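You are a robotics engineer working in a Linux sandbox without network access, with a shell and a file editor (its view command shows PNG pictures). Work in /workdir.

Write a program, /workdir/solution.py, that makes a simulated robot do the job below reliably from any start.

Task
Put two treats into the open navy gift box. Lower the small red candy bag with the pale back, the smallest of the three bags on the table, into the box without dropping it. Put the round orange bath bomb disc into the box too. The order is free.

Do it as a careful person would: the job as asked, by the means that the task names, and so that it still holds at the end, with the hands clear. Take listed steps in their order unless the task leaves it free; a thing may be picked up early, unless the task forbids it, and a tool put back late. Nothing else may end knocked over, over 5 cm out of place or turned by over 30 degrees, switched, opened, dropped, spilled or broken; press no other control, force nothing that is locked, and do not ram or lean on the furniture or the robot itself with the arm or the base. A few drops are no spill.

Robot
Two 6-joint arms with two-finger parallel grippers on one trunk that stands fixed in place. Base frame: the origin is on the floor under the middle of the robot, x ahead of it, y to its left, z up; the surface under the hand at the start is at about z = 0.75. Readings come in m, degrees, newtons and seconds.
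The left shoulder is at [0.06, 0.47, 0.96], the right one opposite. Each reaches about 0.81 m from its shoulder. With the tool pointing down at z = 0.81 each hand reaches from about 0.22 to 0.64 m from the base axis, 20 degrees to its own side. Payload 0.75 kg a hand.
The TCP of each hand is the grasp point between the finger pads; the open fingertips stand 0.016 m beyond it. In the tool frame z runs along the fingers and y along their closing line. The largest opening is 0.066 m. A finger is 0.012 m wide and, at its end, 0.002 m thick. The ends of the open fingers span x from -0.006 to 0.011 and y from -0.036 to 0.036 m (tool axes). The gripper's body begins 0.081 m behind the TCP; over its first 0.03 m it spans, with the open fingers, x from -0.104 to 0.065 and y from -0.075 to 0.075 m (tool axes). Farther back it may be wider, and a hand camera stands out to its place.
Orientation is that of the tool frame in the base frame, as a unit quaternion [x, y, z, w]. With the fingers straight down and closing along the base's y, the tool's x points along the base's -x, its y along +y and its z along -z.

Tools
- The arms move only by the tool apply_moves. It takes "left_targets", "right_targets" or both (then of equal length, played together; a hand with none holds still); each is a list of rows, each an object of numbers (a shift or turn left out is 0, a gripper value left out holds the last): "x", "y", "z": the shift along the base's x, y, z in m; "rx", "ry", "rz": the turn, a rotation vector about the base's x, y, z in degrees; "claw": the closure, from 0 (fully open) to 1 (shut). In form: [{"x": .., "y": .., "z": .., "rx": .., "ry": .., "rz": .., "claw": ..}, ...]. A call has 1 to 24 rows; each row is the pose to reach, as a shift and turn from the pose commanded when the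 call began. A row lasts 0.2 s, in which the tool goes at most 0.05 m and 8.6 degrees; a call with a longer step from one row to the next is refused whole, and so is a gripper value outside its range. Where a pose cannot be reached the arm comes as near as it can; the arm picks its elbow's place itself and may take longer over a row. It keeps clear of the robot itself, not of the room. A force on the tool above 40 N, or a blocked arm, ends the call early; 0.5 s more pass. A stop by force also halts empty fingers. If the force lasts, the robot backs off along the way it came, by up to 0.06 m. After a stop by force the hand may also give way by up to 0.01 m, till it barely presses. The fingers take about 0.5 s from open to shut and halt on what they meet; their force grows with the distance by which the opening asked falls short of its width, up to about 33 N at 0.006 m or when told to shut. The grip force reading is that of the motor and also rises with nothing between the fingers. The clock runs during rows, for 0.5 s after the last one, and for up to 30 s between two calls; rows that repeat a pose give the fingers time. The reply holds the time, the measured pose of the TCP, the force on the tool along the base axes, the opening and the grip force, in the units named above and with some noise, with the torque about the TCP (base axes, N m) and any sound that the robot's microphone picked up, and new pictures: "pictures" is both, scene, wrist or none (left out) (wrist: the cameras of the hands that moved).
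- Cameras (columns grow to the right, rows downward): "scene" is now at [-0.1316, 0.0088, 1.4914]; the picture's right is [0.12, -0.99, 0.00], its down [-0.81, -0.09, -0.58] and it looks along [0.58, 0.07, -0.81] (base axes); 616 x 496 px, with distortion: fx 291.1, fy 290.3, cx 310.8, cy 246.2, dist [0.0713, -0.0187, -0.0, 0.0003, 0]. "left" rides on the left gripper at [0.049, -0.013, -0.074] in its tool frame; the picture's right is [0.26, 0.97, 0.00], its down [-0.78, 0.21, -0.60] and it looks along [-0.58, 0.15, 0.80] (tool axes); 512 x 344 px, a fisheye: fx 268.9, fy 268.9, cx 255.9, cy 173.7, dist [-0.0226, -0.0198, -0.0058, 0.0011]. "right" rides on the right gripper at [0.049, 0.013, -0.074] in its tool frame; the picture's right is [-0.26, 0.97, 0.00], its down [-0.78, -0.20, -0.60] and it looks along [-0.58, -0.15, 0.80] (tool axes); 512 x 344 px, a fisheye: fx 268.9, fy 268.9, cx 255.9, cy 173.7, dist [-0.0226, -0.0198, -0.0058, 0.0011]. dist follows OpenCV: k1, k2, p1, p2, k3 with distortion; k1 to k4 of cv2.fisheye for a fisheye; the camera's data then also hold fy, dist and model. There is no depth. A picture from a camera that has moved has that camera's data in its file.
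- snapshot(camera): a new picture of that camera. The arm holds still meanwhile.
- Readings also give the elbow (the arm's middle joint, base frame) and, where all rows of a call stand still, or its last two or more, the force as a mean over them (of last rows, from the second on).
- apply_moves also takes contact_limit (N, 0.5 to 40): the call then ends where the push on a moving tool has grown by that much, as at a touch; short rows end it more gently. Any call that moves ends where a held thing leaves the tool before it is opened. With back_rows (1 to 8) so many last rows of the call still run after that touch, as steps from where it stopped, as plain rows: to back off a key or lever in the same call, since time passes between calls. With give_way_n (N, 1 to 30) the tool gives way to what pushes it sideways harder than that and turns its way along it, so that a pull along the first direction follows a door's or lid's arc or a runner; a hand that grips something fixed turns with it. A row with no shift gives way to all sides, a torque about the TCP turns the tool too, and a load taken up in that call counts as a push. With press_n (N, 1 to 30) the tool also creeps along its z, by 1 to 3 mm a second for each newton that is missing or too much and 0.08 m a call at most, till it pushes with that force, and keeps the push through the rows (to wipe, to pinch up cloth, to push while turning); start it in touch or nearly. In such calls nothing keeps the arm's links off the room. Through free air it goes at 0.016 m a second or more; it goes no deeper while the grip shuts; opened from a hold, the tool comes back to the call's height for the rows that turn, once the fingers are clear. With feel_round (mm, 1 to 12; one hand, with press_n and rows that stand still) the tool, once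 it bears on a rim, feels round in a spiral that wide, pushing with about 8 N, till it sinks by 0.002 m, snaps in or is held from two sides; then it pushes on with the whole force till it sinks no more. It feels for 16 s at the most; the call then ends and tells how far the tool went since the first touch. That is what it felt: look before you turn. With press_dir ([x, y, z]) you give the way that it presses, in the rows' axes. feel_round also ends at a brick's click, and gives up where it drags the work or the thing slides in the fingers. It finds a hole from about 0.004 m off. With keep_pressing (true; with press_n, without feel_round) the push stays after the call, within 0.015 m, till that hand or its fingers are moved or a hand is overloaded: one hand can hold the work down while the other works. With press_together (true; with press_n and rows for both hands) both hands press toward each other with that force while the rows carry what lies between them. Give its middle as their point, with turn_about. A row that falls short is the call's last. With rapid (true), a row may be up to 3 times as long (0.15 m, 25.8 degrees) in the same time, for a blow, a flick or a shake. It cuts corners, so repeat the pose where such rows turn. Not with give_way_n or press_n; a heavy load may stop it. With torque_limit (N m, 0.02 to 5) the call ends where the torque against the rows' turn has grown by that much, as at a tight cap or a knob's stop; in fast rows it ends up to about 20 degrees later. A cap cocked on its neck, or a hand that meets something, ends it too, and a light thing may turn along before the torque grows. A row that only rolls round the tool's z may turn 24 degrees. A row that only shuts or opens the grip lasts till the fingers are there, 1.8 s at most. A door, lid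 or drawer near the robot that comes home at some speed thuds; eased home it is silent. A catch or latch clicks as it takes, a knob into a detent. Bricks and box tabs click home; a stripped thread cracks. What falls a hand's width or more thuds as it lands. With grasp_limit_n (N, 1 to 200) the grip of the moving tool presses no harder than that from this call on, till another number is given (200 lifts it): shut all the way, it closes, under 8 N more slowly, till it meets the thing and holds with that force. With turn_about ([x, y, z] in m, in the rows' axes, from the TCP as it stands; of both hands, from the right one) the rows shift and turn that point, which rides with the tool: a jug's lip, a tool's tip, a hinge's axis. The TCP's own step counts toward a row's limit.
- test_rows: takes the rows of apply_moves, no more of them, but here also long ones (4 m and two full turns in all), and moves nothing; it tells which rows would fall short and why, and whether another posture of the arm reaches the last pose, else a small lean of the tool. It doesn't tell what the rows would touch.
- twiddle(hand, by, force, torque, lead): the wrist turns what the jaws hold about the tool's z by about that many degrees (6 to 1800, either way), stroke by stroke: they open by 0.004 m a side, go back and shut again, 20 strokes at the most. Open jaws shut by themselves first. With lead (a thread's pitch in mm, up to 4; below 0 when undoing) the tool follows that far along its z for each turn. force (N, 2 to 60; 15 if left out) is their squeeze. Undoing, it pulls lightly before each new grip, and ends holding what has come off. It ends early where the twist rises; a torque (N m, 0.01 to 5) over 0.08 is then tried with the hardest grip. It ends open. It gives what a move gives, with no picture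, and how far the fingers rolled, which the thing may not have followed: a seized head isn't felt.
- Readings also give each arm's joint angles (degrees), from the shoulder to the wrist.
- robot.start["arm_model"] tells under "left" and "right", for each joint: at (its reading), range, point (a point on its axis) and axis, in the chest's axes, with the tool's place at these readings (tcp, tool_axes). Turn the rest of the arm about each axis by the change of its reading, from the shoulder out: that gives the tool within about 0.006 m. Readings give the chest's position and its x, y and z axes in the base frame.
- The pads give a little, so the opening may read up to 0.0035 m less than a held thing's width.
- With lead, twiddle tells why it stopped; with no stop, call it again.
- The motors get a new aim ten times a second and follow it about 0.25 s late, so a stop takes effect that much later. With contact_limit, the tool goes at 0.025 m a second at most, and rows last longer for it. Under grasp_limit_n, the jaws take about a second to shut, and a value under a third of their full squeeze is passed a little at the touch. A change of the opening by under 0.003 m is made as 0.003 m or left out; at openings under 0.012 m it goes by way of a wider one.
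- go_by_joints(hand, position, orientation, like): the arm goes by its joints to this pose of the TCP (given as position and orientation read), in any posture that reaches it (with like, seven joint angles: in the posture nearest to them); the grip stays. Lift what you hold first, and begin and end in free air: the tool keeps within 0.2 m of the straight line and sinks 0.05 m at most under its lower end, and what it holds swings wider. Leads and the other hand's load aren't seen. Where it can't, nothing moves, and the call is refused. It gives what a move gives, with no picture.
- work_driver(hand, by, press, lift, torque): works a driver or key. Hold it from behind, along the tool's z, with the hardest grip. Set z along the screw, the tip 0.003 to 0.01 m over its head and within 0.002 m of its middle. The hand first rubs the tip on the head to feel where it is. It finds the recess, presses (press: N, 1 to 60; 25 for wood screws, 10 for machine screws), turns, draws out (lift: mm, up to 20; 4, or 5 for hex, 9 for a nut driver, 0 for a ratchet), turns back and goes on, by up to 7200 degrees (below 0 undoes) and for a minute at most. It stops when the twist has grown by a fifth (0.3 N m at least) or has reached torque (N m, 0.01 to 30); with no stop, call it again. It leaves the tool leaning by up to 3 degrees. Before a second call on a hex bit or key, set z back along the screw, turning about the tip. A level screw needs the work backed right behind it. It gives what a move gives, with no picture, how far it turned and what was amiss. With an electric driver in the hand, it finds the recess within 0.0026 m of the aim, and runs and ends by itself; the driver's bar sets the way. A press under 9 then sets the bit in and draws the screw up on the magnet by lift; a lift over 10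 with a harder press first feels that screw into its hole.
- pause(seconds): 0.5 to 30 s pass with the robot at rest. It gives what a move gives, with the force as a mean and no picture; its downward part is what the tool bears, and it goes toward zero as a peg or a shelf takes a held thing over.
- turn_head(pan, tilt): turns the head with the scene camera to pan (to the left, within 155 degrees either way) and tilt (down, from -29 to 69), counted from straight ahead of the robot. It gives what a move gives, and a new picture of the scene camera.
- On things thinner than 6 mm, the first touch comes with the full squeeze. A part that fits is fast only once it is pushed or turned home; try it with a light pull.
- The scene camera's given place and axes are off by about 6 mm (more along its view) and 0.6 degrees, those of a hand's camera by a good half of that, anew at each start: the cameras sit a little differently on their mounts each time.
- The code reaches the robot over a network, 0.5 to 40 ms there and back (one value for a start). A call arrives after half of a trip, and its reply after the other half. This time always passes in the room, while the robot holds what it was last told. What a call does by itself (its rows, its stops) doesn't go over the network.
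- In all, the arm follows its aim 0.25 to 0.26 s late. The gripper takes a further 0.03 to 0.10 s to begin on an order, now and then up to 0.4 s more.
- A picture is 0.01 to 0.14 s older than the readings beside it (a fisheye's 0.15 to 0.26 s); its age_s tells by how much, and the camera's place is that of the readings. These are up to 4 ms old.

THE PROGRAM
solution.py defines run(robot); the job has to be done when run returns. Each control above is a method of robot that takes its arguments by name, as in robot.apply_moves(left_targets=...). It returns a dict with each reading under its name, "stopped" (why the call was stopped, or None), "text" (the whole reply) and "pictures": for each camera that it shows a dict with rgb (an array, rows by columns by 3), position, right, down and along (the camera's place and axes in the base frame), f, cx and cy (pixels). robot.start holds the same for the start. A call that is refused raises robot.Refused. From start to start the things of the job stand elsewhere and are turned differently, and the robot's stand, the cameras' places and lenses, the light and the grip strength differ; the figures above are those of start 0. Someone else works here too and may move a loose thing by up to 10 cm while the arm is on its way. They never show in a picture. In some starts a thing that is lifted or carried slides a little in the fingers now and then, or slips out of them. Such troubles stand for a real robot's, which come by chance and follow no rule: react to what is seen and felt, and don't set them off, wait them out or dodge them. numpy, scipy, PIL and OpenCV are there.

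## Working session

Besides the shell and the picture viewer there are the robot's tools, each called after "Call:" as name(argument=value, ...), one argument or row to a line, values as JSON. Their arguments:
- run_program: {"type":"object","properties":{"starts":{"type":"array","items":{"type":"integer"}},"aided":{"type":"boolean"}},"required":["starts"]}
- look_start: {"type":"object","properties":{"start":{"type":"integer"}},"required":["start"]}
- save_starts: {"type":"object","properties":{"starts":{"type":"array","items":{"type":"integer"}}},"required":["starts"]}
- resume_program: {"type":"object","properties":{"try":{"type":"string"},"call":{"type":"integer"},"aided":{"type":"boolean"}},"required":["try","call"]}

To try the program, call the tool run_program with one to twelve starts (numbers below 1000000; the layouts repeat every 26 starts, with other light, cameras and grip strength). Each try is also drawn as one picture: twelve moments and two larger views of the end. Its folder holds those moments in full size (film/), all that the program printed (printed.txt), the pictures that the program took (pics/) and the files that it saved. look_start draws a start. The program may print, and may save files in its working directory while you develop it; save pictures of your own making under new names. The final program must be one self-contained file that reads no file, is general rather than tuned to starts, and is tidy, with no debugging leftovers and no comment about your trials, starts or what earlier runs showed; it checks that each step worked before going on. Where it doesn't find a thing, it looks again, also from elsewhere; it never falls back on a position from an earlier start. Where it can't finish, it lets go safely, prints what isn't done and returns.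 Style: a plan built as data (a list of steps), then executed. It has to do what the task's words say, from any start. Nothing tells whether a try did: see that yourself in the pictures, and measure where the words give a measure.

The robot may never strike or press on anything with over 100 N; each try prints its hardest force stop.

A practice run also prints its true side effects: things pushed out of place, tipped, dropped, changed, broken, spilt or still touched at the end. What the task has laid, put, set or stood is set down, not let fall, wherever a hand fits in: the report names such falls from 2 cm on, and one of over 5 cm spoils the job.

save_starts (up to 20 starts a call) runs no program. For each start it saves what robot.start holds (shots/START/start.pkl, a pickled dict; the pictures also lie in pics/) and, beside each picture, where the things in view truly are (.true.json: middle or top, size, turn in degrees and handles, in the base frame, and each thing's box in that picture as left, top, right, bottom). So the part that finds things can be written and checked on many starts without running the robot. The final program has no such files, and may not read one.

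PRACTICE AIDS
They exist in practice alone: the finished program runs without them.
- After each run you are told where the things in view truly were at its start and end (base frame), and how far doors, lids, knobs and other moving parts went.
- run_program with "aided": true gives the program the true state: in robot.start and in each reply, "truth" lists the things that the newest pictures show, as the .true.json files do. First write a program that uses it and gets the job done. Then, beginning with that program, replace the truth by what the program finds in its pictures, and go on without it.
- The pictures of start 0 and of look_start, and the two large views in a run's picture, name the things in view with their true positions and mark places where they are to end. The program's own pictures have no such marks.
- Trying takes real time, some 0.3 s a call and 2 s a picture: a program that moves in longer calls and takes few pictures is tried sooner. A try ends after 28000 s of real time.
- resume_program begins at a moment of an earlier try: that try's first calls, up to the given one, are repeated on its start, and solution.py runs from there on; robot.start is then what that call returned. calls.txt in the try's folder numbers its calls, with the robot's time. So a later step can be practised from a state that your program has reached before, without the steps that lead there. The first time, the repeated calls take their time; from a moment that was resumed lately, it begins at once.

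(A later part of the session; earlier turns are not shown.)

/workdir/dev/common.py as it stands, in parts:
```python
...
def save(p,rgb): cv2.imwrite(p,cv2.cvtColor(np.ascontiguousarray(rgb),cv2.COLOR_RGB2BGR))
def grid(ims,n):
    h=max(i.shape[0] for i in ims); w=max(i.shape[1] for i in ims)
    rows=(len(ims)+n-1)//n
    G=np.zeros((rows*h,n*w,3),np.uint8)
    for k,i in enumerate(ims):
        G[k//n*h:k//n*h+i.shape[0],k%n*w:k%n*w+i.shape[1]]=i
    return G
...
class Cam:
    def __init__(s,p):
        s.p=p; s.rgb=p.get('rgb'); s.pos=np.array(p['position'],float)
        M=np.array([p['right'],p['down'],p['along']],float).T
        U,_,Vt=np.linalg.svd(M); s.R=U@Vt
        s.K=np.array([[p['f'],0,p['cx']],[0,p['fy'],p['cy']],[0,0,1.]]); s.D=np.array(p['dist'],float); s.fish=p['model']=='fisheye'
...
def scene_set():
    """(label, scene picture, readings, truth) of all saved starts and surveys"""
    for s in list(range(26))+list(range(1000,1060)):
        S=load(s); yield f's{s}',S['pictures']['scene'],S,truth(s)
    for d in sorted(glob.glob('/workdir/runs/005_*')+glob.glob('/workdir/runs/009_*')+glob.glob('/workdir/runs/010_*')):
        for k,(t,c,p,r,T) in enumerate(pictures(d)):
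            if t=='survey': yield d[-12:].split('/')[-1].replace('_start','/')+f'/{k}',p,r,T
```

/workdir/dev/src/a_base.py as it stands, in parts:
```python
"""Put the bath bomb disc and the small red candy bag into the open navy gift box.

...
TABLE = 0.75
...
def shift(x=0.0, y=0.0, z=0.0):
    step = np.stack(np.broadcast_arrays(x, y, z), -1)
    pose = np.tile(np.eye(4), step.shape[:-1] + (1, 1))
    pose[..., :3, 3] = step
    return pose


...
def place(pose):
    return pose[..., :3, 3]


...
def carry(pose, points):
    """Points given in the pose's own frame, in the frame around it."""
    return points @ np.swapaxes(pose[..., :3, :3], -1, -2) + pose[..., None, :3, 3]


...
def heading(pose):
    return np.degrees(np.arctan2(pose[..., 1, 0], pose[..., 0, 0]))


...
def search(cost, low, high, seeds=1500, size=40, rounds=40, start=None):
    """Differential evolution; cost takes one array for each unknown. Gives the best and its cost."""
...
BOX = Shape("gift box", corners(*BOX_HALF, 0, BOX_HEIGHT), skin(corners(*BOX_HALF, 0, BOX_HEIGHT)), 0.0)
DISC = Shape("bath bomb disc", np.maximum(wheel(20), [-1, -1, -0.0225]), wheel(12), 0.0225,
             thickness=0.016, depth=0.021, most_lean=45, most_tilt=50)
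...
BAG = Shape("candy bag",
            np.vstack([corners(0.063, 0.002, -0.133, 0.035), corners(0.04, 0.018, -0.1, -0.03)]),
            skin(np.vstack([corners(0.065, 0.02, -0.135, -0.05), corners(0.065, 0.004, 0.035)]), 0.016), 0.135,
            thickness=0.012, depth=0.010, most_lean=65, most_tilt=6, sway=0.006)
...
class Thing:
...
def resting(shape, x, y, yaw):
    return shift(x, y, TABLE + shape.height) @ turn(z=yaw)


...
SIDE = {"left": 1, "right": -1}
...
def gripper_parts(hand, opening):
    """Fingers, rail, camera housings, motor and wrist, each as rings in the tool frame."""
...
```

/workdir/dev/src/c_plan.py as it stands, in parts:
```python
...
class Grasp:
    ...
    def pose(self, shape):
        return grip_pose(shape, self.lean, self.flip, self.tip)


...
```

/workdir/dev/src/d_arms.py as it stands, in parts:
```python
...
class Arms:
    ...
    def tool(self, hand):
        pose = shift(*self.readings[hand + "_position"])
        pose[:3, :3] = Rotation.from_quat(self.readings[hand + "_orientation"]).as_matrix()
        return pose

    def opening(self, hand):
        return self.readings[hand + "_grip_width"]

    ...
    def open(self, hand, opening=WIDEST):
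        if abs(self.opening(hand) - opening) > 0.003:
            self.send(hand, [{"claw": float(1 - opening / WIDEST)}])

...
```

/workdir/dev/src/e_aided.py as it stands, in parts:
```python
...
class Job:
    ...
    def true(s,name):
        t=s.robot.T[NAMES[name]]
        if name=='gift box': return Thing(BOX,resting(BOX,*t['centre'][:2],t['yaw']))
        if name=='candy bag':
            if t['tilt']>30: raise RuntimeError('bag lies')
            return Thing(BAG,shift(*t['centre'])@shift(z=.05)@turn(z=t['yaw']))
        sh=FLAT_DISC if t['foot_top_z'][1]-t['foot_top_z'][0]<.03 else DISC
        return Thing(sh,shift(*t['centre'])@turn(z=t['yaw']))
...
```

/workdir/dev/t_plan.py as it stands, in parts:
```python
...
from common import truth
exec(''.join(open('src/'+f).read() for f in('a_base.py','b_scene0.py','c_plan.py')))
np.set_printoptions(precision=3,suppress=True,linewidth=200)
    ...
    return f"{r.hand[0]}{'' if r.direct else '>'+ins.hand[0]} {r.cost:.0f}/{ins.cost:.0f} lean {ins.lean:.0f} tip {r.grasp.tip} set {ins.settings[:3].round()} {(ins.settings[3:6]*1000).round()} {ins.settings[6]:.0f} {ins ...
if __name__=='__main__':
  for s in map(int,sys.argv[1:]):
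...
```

View /workdir/dev/g0.png

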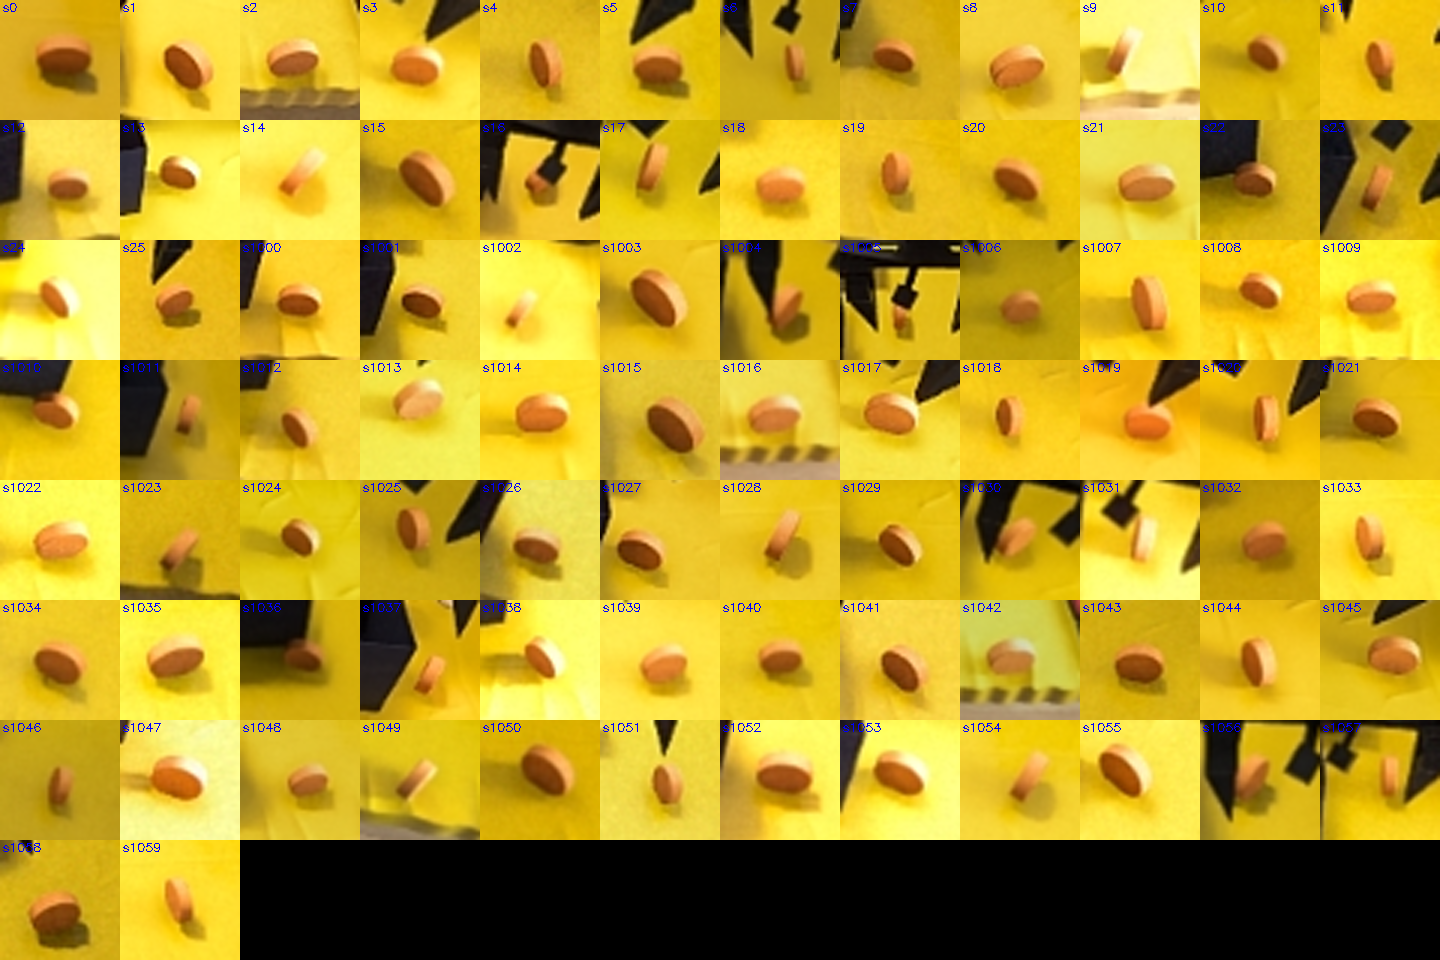

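```bash
cd /workdir/dev/src; cat > b_vision.py <<'EOF'


# ---------------------------------------------------------------- seeing

COMPASS = np.array([[np.cos(a), np.sin(a)] for a in np.linspace(0, 2 * np.pi, 48, endpoint=False)]).T
GRID = 0.008
GRID_X, GRID_Y = np.arange(0.16, 0.85, GRID), np.arange(-0.7, 0.7, GRID)
CELLS = np.stack(np.meshgrid(GRID_X, GRID_Y, [TABLE], indexing="ij"), -1)[:, :, 0]


def ramp(value, zero, one):
    return np.clip((value - zero) / (one - zero), 0, 1)


def blur(image, sigma):
    return cv2.GaussianBlur(image, (0, 0), sigma)


def sample(image, pixels):
    pixels = pixels.astype("f4")
    return cv2.remap(image, pixels[..., 0], pixels[..., 1], cv2.INTER_LINEAR)


def fill(image, pixels, value):
    cv2.fillConvexPoly(image, cv2.convexHull(np.round(np.clip(pixels, -9999, 9999)).astype("i4")), value)


def camera_axes(picture):
    return np.array([picture["right"], picture["down"], picture["along"]], float).T


def lens(picture, rays):
    """Where rays, given in the base frame's axes, meet the picture."""
    x, y, z = np.moveaxis(rays @ camera_axes(picture), -1, 0)
    k, off_axis = picture["dist"], np.hypot(x, y) + 1e-9
    if picture["model"] == "fisheye":
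        angle = np.arctan2(off_axis, z)
        radius = angle * np.polyval([k[3], k[2], k[1], k[0], 1], angle ** 2)
    else:
        radius = np.minimum(off_axis / np.maximum(z, 1e-3), 1.7)
        radius = radius * np.polyval([k[4], k[1], k[0], 1], radius ** 2)
    return np.stack([picture["cx"] + picture["f"] * radius * x / off_axis,
                     picture["cy"] + picture["fy"] * radius * y / off_axis], -1)


def colour_maps(rgb):
    """How much each pixel looks like the yellow table, and like each of the things, from 0 to 1."""
    red, green, blue = np.moveaxis(blur(rgb.astype("f4"), 0.6), -1, 0)
    yellow = (green - blue > 0.5 * red + 10) & (green < 1.2 * red)
    unclipped = yellow & (red < 250)
    tint, level = 0.85, 150.0
    if unclipped.sum() > 1500:
        tint, level = float(np.median(green[unclipped] / red[unclipped])), float(np.median(red[yellow]))
    warmth = (red - green / tint) / (red + 12)
    yellowness = (green - blue) / (red + 12) / tint
    dark = ramp(np.maximum(red, green), 0.5 * level, 0.22 * level)
    table = ramp(yellowness, 0.25, 0.62) * ramp(warmth, 0.3, 0.12) * (1 - dark)
    pale = (1 - table) * (1 - dark) * ramp(warmth, -0.3, -0.18)
    orange = ramp(warmth, 0.04, 0.2) * ramp(warmth, 0.68, 0.56) * ramp(yellowness, 0.08, 0.16) * ramp(red, 20, 40)
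    scarlet = ramp(warmth, 0.2, 0.45) * ramp(yellowness, 0.3, 0.16)
    return {"table": table, "glare": ramp(green, 215, 235) * ramp(red, 225, 245), "orange": orange, "red": scarlet,
            BOX.name: dark * ramp(warmth, 0.35, 0.15),
            DISC.name: np.maximum(orange, 0.4 * pale * (1 - scarlet)),
            BAG.name: np.maximum(scarlet, 0.5 * pale)}


class View:
    """A picture, straightened as if by a plain camera that looks at the aim, with the robot masked out."""

    def __init__(self, picture, robot_parts, aim=None, pivot=None):
        self.eye, self.axes, self.pivot = np.array(picture["position"], float), camera_axes(picture), pivot
        self.focal, self.size = picture["f"], picture["rgb"].shape[1::-1]
        if aim is not None:
            ahead = (aim - self.eye) / np.linalg.norm(aim - self.eye)
            right = np.cross(self.axes[:, 1], ahead)
            right /= np.linalg.norm(right)
            self.axes, self.focal, self.size = np.column_stack([right, np.cross(ahead, right), ahead]), 170, (640, 640)
        self.centre = (np.array(self.size) - 1) / 2
        across, below = np.meshgrid(*(np.arange(n) - c for n, c in zip(self.size, self.centre)))
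        source = lens(picture, np.stack([across, below, np.full_like(across, self.focal)], -1) @ self.axes.T)
        shown = np.ones(picture["rgb"].shape[:2], "u1")
        if picture["model"] == "fisheye":
            shown = cv2.circle(0 * shown, (round(picture["cx"]), round(picture["cy"])), 250, 1, -1)
        for rings in robot_parts:
            for near, far in zip(rings, rings[1:]):
                steps = np.linspace(near, far, 6)
                for piece in zip(steps, steps[1:]):
                    fill(shown, lens(picture, np.vstack(piece) - self.eye), 0)
        self.shown = cv2.erode(sample(shown, source), np.ones((5, 5), "u1"), borderValue=0).astype("f4")
        self.maps = {key: sample(image.astype("f4"), source) for key, image in colour_maps(picture["rgb"]).items()}
        self.edges = {}

    def project(self, points):
        rays = (points - self.eye) @ self.axes
        return self.centre + self.focal * rays[..., :2] / np.maximum(rays[..., 2:], 1e-3)

    def hide(self, points):
        fill(self.shown, self.project(points), 0)
        self.edges = {}

    def outline(self, shape, poses, count=72):
        """Evenly spread pixels on the outline at each pose, and the outward normals there."""
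        pixels = self.project(carry(poses, shape.outline))
        ring = np.take_along_axis(pixels, (pixels @ COMPASS).argmax(1)[..., None], 1)
        side = np.roll(ring, -1, 1) - ring
        length = np.linalg.norm(side, axis=-1, keepdims=True)
        ends = np.cumsum(length, 1)
        way = (np.arange(count)[:, None] + 0.5) / count * ends[:, -1:]
        index = (way > np.swapaxes(ends, 1, 2)).sum(-1, keepdims=True)
        ring, side, length, ends = (np.take_along_axis(a, index, 1) for a in (ring, side, length, ends))
        along = side / np.maximum(length, 1e-9)
        return ring + along * (way - ends + length), along[..., ::-1] * [1, -1]

    def contrast(self, shape, poses, widths):
        """How well the outline lies on edges of the thing's colour, seen with these amounts of blur."""
        key = shape.name, widths
        if key not in self.edges:
            slopes = -np.stack(np.gradient(self.maps[shape.name])[::-1], -1) * self.shown[..., None]
            self.edges[key] = sum(2.5 * np.hypot(w, 0.8) * blur(slopes, w) for w in widths).astype("f4") / len(widths)
        pixels, normals = self.outline(shape, poses)
        return (sample(self.edges[key], pixels) * normals).sum(-1).mean(-1)

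    def cover(self, key, shape, poses, shares=(0.2, 0.5, 0.8)):
        """The mean of a colour map on the outline, scaled about its middle by these shares."""
        pixels, _ = self.outline(shape, poses, 32)
        middle = pixels.mean(1, keepdims=True)
        pixels = np.concatenate([middle + share * (pixels - middle) for share in shares], 1)
        shown = sample(self.shown, pixels)
        return (sample(self.maps[key], pixels) * shown).sum(1) / (shown.sum(1) + 3)

    def visible(self, shape, pose):
        return sample(self.shown, self.outline(shape, pose[None])[0]).mean()


def merit(view, shape, poses):
    """How much the scene picture looks like the shape at these poses; about 1 for a clear sight."""
    if shape is BOX:
        return view.contrast(shape, poses, (1.0, 3.0)) + 2 * (view.cover(shape.name, shape, poses) - 0.85)
    if shape.name == BAG.name:
        return (view.contrast(shape, poses, (1.0, 2.5)) + 0.6 * view.cover("red", shape, poses, (0.93,))
                - 0.6 * view.cover("table", shape, poses))
    return (view.contrast(shape, poses, (0.8, 1.6)) + 0.4 * view.cover("orange", shape, poses)
            - 0.4 * (1 - np.maximum(*(view.cover(key, shape, poses, (1.6, 2.1)) for key in ("table", "glare")))))


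def fit_resting(view, shape, x, y, reach):
    best, cost = search(lambda *pose: -merit(view, shape, resting(shape, *pose)),
                        [x - reach, y - reach, -20], [x + reach, y + reach, 200], seeds=500, size=25, rounds=25)
    return -cost, Thing(shape, resting(shape, *best))


def candidates(view, shape, count=5):
    """Places on the table where the shape may rest, as (merit, thing), the best first."""
    size = float(np.ptp(shape.outline, axis=0).max())
    middles = CELLS + [0, 0, shape.height + shape.outline[:, 2].mean()]
    key = {BOX.name: BOX.name, BAG.name: "red"}.get(shape.name, shape.name)
    likeness = sample(view.maps[key] * view.shown, view.project(middles))
    promise = blur(likeness, 0.25 * size / GRID) - blur(likeness, 0.75 * size / GRID)
    table = cv2.morphologyEx((sample(view.maps["table"], view.project(CELLS)) > 0.5).astype("u1"),
                             cv2.MORPH_OPEN, np.ones((3, 3), "u1"))
    top = np.zeros_like(table)
    if table.any():
        fill(top, cv2.findNonZero(table), 1)
    promise *= top * (np.hypot(CELLS[..., 0] - 0.06, np.abs(CELLS[..., 1]) - 0.47) < 0.82)
    found = []
    for _ in range(count):
        cell = CELLS[np.unravel_index(promise.argmax(), promise.shape)]
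        promise[np.linalg.norm(CELLS - cell, axis=-1) < 0.6 * size] = 0
        found.append(fit_resting(view, shape, *cell[:2], 0.015 + 0.3 * size))
    return sorted(found, key=lambda item: -item[0])
EOF
cd ..; cat > t_scene.py <<'EOF'
import sys,time
from common import truth,scene_set,save,grid,pictures
exec(''.join(open('src/'+f).read() for f in('a_base.py','b_vision.py')))
np.set_printoptions(precision=3,suppress=True,linewidth=200)
NAMES={DISC.name:'bath bomb disc',BAG.name:'candy bag',BOX.name:'navy gift box'}
def tool_of(r,h):
    T=shift(*r[h+'_position']); T[:3,:3]=Rotation.from_quat(r[h+'_orientation']).as_matrix(); return T
def grown(rings,m):
    rings=np.array(rings,float).reshape(-1,4,3); return rings+m*np.sign(rings-rings.mean(1,keepdims=True))
def parts(r):
    return [carry(tool_of(r,h),grown(p,.008)) for h in SIDE for p in gripper_parts(h,r[h+'_grip_width'])]
def draw(v,p,things,sc=3,half=45):
    a,b=np.meshgrid(*(np.arange(n)-c for n,c in zip(v.size,v.centre)))
    im=sample(p['rgb'],lens(p,np.stack([a,b,np.full_like(a,v.focal)],-1)@v.axes.T)); im=(im*(.5+.5*v.shown[...,None])).astype('u1')
    c=v.outline(things[0][0].shape,things[0][0].pose[None])[0][0].mean(0) if half<300 else v.centre
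    n=int(2*half*sc); M=np.array([[sc,0,n/2-sc*c[0]],[0,sc,n/2-sc*c[1]]]); im=cv2.warpAffine(im,M,(n,n),flags=cv2.INTER_CUBIC)
    for t,col in things:
        q=v.outline(t.shape,t.pose[None],200)[0][0]*sc+M[:,2]; cv2.polylines(im,[np.round(np.clip(q,-5000,5000)*16).astype('i4')],True,col,1,cv2.LINE_AA,4)
    return im
if __name__=='__main__':
    shape={'box':BOX,'bag':BAG,'disc':DISC}[sys.argv[1]]; E=[]; ims=[]
    for lab,p,r,T in scene_set():
        if NAMES[shape.name] not in T: continue
        t=T[NAMES[shape.name]]
        if shape is not BOX and np.abs(np.array(t['centre'][:2])-T['navy gift box']['centre'][:2]).max()<.075: continue
        v=View(p,parts(r)); true=Thing(shape,resting(shape,*t['centre'][:2],t['yaw'])); vis=v.visible(shape,true.pose)
        if vis<.6: continue
        t0=time.time(); C=candidates(v,shape); m,th=C[0]; d=(place(th.pose)-place(true.pose))[:2]*1000; dy=(heading(th.pose)-t['yaw']+90)%180-90
        sec=max([c[0] for c in C if np.linalg.norm(place(c[1].pose)-place(true.pose))>.06]+[-1])
        E.append([*d,dy,m,sec]); bad=np.hypot(*d)>35 or abs(dy)>{'box':5,'bag':10,'disc':20}[sys.argv[1]] or m-sec<.25
        if bad:
            print(lab,d.round(),round(dy),f'm {m:.2f} 2nd {sec:.2f} vis {vis:.2f}',[place(c[1].pose)[:2] for c in C[:2]])
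            im=draw(v,p,[(true,(0,255,0)),(th,(255,0,255))],*((2,60) if shape is not DISC else (6,20))); cv2.putText(im,lab,(2,14),0,.5,(0,0,255),1); ims.append(im)
    E=np.array(E); ok=np.hypot(E[:,0],E[:,1])<35
    print(len(E),ok.sum(),'mean',E[ok].mean(0),'sd',E[ok].std(0),'min m',E[ok,3].min(),'max 2nd',E[:,4].max(),'t',time.time()-t0)
    if ims: save(f'g_{sys.argv[1]}.png',grid(ims[:24],6))
EOF
python3 t_scene.py box > /tmp/a.txt 2>&1 & python3 t_scene.py disc > /tmp/b.txt 2>&1; wait; python3 t_scene.py bag > /tmp/c.txt 2>&1; tail -n 22 /tmp/a.txt /tmp/b.txt /tmp/c.txt
```

```text
==> /tmp/a.txt <==
009/5/15 [ -5. -14.] 81 m 0.27 2nd -0.06 vis 1.00 [array([0.489, 0.071]), array([ 0.579, -0.362])]
009/5/30 [-16. -22.] 72 m 0.10 2nd -0.06 vis 1.00 [array([0.479, 0.062]), array([ 0.593, -0.363])]
009/5/31 [-45. -21.] 78 m 0.05 2nd -0.06 vis 1.00 [array([0.45 , 0.063]), array([0.86 , 0.179])]
009/5/46 [364.  96.] 81 m -0.06 2nd -0.06 vis 1.00 [array([0.859, 0.18 ]), array([ 0.593, -0.363])]
010/0/3 [-28. -26.] 76 m 0.26 2nd -0.09 vis 1.00 [array([0.466, 0.025]), array([0.875, 0.131])]
010/0/15 [-11. -24.] 76 m 0.47 2nd -0.06 vis 1.00 [array([0.483, 0.027]), array([0.505, 0.036])]
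010/0/30 [-10. -22.] 76 m 0.33 2nd -0.05 vis 1.00 [array([0.484, 0.029]), array([0.482, 0.026])]
010/0/31 [-12. -22.] 76 m 0.34 2nd -0.05 vis 1.00 [array([0.482, 0.029]), array([0.482, 0.029])]
010/0/46 [-18. -25.] 75 m 0.25 2nd -0.05 vis 1.00 [array([0.476, 0.026]), array([0.878, 0.13 ])]
010/10/46 [ 13. -23.] -15 m 0.25 2nd -0.08 vis 1.00 [array([0.615, 0.013]), array([0.613, 0.013])]
010/13/18 [16.  3.] 1 m 0.21 2nd 0.11 vis 1.00 [array([0.447, 0.037]), array([0.838, 0.178])]
010/13/19 [15.  3.] 2 m 0.22 2nd 0.11 vis 1.00 [array([0.446, 0.037]), array([0.838, 0.18 ])]
010/13/34 [411. 145.] 81 m 0.10 2nd 0.10 vis 1.00 [array([0.842, 0.179]), array([0.443, 0.037])]
010/17/46 [24.  6.] 0 m 0.09 2nd -0.01 vis 1.00 [array([0.539, 0.139]), array([ 0.67 , -0.364])]
010/18/39 [-51. -14.] 77 m 0.06 2nd 0.03 vis 1.00 [array([ 0.545, -0.017]), array([0.802, 0.178])]
010/22/34 [376.  30.] 79 m 0.09 2nd 0.09 vis 1.00 [array([0.864, 0.1  ]), array([0.434, 0.067])]
010/23/3 [ 9. -3.] 90 m 0.88 2nd 0.28 vis 1.00 [array([ 0.503, -0.075]), array([ 0.496, -0.074])]
010/23/18 [11. -3.] 89 m 0.88 2nd 0.05 vis 1.00 [array([ 0.505, -0.075]), array([ 0.503, -0.075])]
010/23/19 [10. -2.] 90 m 0.87 2nd 0.04 vis 1.00 [array([ 0.504, -0.074]), array([ 0.502, -0.074])]
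010/23/34 [  0. -13.] 76 m 0.20 2nd 0.04 vis 1.00 [array([ 0.494, -0.085]), array([ 0.495, -0.086])]
010/9/34 [358. 179.] 78 m 0.09 2nd 0.09 vis 1.00 [array([0.88 , 0.113]), array([ 0.538, -0.052])]
137 110 mean [7.373 1.474 2.502 0.642 0.191] sd [11.773 10.16  45.782  0.268  0.192] min m 0.010083668339927798 max 2nd 0.6727580079214037 t 0.20324468612670898

==> /tmp/b.txt <==
s1051 [-4. -7.] -3 m 0.97 2nd 0.83 vis 0.68 [array([ 0.528, -0.133]), array([0.431, 0.222])]
s1052 [ 5. -2.] 21 m 0.85 2nd 0.75 vis 1.00 [array([ 0.337, -0.176]), array([0.483, 0.105])]
s1053 [ 8. -0.] 6 m 0.89 2nd 0.66 vis 1.00 [array([ 0.427, -0.117]), array([0.326, 0.386])]
s1054 [-11. 501.] 87 m 0.92 2nd 0.92 vis 1.00 [array([0.373, 0.203]), array([ 0.438, -0.706])]
s1059 [0. 2.] -6 m 1.00 2nd 0.81 vis 1.00 [array([ 0.405, -0.262]), array([0.624, 0.121])]
005/1/3 [-7. -3.] -3 m 1.02 2nd 0.88 vis 1.00 [array([ 0.322, -0.204]), array([ 0.58 , -0.126])]
005/14/3 [ -6. 510.] 88 m 0.95 2nd 0.95 vis 1.00 [array([0.378, 0.212]), array([ 0.618, -0.121])]
005/2/3 [2. 9.] 1 m 1.04 2nd 0.80 vis 1.00 [array([ 0.342, -0.255]), array([ 0.645, -0.059])]
005/22/3 [ 0. 11.] -24 m 1.05 2nd 0.47 vis 1.00 [array([ 0.375, -0.024]), array([ 0.574, -0.489])]
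005/23/3 [270. 777.] 30 m 0.70 2nd 0.70 vis 1.00 [array([0.766, 0.554]), array([ 0.868, -0.634])]
005/24/3 [328.  45.] -22 m 0.83 2nd 0.83 vis 1.00 [array([ 0.666, -0.062]), array([ 0.338, -0.101])]
005/9/3 [459. 785.] 47 m 0.67 2nd 0.67 vis 1.00 [array([0.761, 0.534]), array([ 0.75, -0.16])]
009/2/3 [2. 8.] 1 m 1.02 2nd 0.81 vis 1.00 [array([ 0.342, -0.256]), array([ 0.646, -0.06 ])]
009/5/3 [-10.   3.] 7 m 1.12 2nd 0.87 vis 1.00 [array([ 0.485, -0.175]), array([0.466, 0.345])]
009/5/15 [-2.  3.] 8 m 0.89 2nd 0.88 vis 1.00 [array([0.363, 0.011]), array([0.465, 0.344])]
010/0/15 [  1. 283.] -15 m 0.85 2nd 0.85 vis 1.00 [array([0.363, 0.277]), array([ 0.368, -0.008])]
010/10/15 [ 9. -5.] -26 m 1.13 2nd 0.73 vis 1.00 [array([ 0.386, -0.003]), array([0.818, 0.621])]
010/13/3 [12. -0.] -2 m 0.98 2nd 0.73 vis 1.00 [array([ 0.431, -0.117]), array([ 0.653, -0.065])]
010/22/3 [ 0. 10.] -23 m 1.07 2nd 0.48 vis 1.00 [array([ 0.375, -0.025]), array([ 0.574, -0.49 ])]
010/23/3 [270. 778.] 27 m 0.69 2nd 0.69 vis 1.00 [array([0.766, 0.555]), array([ 0.87 , -0.637])]
010/9/3 [449.  91.] 57 m 0.70 2nd 0.70 vis 1.00 [array([ 0.751, -0.16 ]), array([0.763, 0.534])]
100 81 mean [ 0.616  3.19  -5.066  1.037  0.692] sd [ 9.414  6.299 11.932  0.102  0.125] min m 0.6846122008101094 max 2nd 1.0139707572207834 t 0.35971593856811523

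==> /tmp/c.txt <==
009/5/3 [  18. -259.] 81 m 0.26 2nd 0.26 vis 1.00 [array([0.531, 0.108]), array([0.485, 0.114])]
009/5/15 [   2. -263.] 77 m 0.26 2nd 0.26 vis 1.00 [array([0.515, 0.104]), array([0.543, 0.377])]
009/5/30 [ -42. -258.] 38 m 0.33 2nd 0.33 vis 1.00 [array([0.471, 0.109]), array([0.535, 0.101])]
009/5/31 [ -12. -255.] 45 m 0.32 2nd 0.32 vis 1.00 [array([0.501, 0.112]), array([0.546, 0.38 ])]
010/0/3 [ 144. -229.] 76 m 0.39 2nd 0.39 vis 1.00 [array([0.528, 0.07 ]), array([0.528, 0.07 ])]
010/0/15 [ 14. 327.] 69 m 0.24 2nd 0.24 vis 1.00 [array([0.398, 0.626]), array([0.531, 0.069])]
010/0/30 [ 111. -208.] 17 m 0.26 2nd 0.26 vis 1.00 [array([0.495, 0.091]), array([0.551, 0.074])]
010/0/31 [ 103. -210.] 17 m 0.26 2nd 0.26 vis 1.00 [array([0.487, 0.089]), array([0.398, 0.625])]
010/10/3 [ -56. -690.] -30 m 0.22 2nd 0.22 vis 1.00 [array([ 0.365, -0.372]), array([0.444, 0.641])]
010/10/15 [ -2. -11.] 7 m 0.41 2nd 0.22 vis 1.00 [array([0.419, 0.307]), array([ 0.366, -0.371])]
010/10/30 [ -55. -689.] -30 m 0.22 2nd 0.22 vis 1.00 [array([ 0.366, -0.371]), array([0.444, 0.642])]
010/10/31 [ -2. -11.] 8 m 0.42 2nd 0.22 vis 1.00 [array([0.419, 0.307]), array([ 0.366, -0.371])]
010/18/3 [-29. -10.] 4 m 0.34 2nd 0.21 vis 1.00 [array([0.539, 0.284]), array([ 0.3  , -0.353])]
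010/18/20 [-31. -10.] 4 m 0.34 2nd 0.21 vis 1.00 [array([0.537, 0.284]), array([ 0.299, -0.353])]
010/18/21 [-29. -10.] 4 m 0.34 2nd 0.21 vis 1.00 [array([0.539, 0.284]), array([ 0.298, -0.354])]
010/23/3 [-199. -631.] 49 m 0.19 2nd 0.19 vis 1.00 [array([ 0.301, -0.399]), array([0.409, 0.634])]
010/23/18 [-92. 402.] 32 m 0.19 2nd 0.19 vis 1.00 [array([0.408, 0.634]), array([ 0.302, -0.399])]
010/23/19 [-92. 403.] 31 m 0.19 2nd 0.19 vis 1.00 [array([0.408, 0.635]), array([ 0.302, -0.399])]
010/9/3 [-5. 13.] -1 m 0.32 2nd 0.23 vis 1.00 [array([0.354, 0.204]), array([0.394, 0.603])]
010/9/18 [-5. 13.] -1 m 0.32 2nd 0.22 vis 1.00 [array([0.354, 0.204]), array([0.394, 0.604])]
010/9/19 [-5. 13.] -1 m 0.32 2nd 0.22 vis 1.00 [array([0.354, 0.204]), array([0.394, 0.604])]
127 74 mean [1.674 0.735 0.13  0.57  0.269] sd [12.639  9.412  5.987  0.236  0.098] min m 0.21099062639524624 max 2nd 0.6624543009854542 t 0.24921250343322754
```

```bash
cd /workdir; ls -la . dev dev/src; wc -l dev/src/*; ls runs | tail -30
```

```text
.:
total 64
drwxr-xr-x  8 agent agent  4096 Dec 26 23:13 .
drwxr-xr-x 22 root  root   4096 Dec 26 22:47 ..
drwxr-xr-x  2 agent agent  4096 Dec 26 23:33 __pycache__
drwxr-xr-x  3 agent agent  4096 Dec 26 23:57 dev
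drwxr-xr-x  2 agent agent  4096 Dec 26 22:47 pics
drwxr-xr-x 31 agent agent  4096 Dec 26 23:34 runs
drwxr-xr-x 88 agent agent  4096 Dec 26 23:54 shots
-rw-r--r--  1 agent agent 31178 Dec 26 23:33 solution.py
drwxr-xr-x  3 agent agent  4096 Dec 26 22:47 start0

dev:
total 10248
drwxr-xr-x 3 agent agent    4096 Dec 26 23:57 .
drwxr-xr-x 8 agent agent    4096 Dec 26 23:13 ..
-rw-r--r-- 1 agent agent    3445 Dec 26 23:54 common.py
-rw-r--r-- 1 agent agent    1820 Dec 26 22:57 explore_base.py
-rw-r--r-- 1 agent agent    1363 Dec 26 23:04 fingers.py
-rw-r--r-- 1 agent agent    2850 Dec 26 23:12 fric.py
-rw-r--r-- 1 agent agent 1416974 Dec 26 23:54 g0.png
-rw-r--r-- 1 agent agent 1797099 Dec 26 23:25 g1.png
-rw-r--r-- 1 agent agent 2232588 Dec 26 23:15 g2.png
-rw-r--r-- 1 agent agent 2002204 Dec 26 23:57 g_bag.png
-rw-r--r-- 1 agent agent 1784756 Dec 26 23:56 g_box.png
-rw-r--r-- 1 agent agent 1190825 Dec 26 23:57 g_disc.png
-rw-r--r-- 1 agent agent    1929 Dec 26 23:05 geo.py
-rw-r--r-- 1 agent agent    3594 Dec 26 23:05 kinerr.py
-rw-r--r-- 1 agent agent    3932 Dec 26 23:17 motion0.py
-rw-r--r-- 1 agent agent    3056 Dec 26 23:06 plan0.py
drwxr-xr-x 2 agent agent    4096 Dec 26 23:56 src
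-rw-r--r-- 1 agent agent    1431 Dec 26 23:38 t_plan.py
-rw-r--r-- 1 agent agent    2690 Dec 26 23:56 t_scene.py
-rw-r--r-- 1 agent agent    2824 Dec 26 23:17 test1.py
-rwxr-xr-x 1 agent agent     179 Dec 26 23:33 tr.sh

dev/src:
total 60
drwxr-xr-x 2 agent agent  4096 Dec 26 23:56 .
drwxr-xr-x 3 agent agent  4096 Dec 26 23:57 ..
-rw-r--r-- 1 agent agent  9720 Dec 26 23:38 a_base.py
-rw-r--r-- 1 agent agent   517 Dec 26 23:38 b_scene0.py
-rw-r--r-- 1 agent agent  8851 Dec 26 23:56 b_vision.py
-rw-r--r-- 1 agent agent 10703 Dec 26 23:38 c_plan.py
-rw-r--r-- 1 agent agent  3364 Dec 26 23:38 d_arms.py
-rw-r--r-- 1 agent agent  8056 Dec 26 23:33 e_aided.py
  239 dev/src/a_base.py
   13 dev/src/b_scene0.py
  170 dev/src/b_vision.py
  225 dev/src/c_plan.py
   79 dev/src/d_arms.py
  132 dev/src/e_aided.py
  858 total
003_start0
004_start0
005_start1
005_start10
005_start13
005_start14
005_start17
005_start2
005_start22
005_start23
005_start24
005_start4
005_start8
005_start9
006_start17
006_start2
007_start17
007_start2
008_start2
009_start2
009_start5
010_start0
010_start10
010_start13
010_start17
010_start18
010_start22
010_start23
010_start9
```

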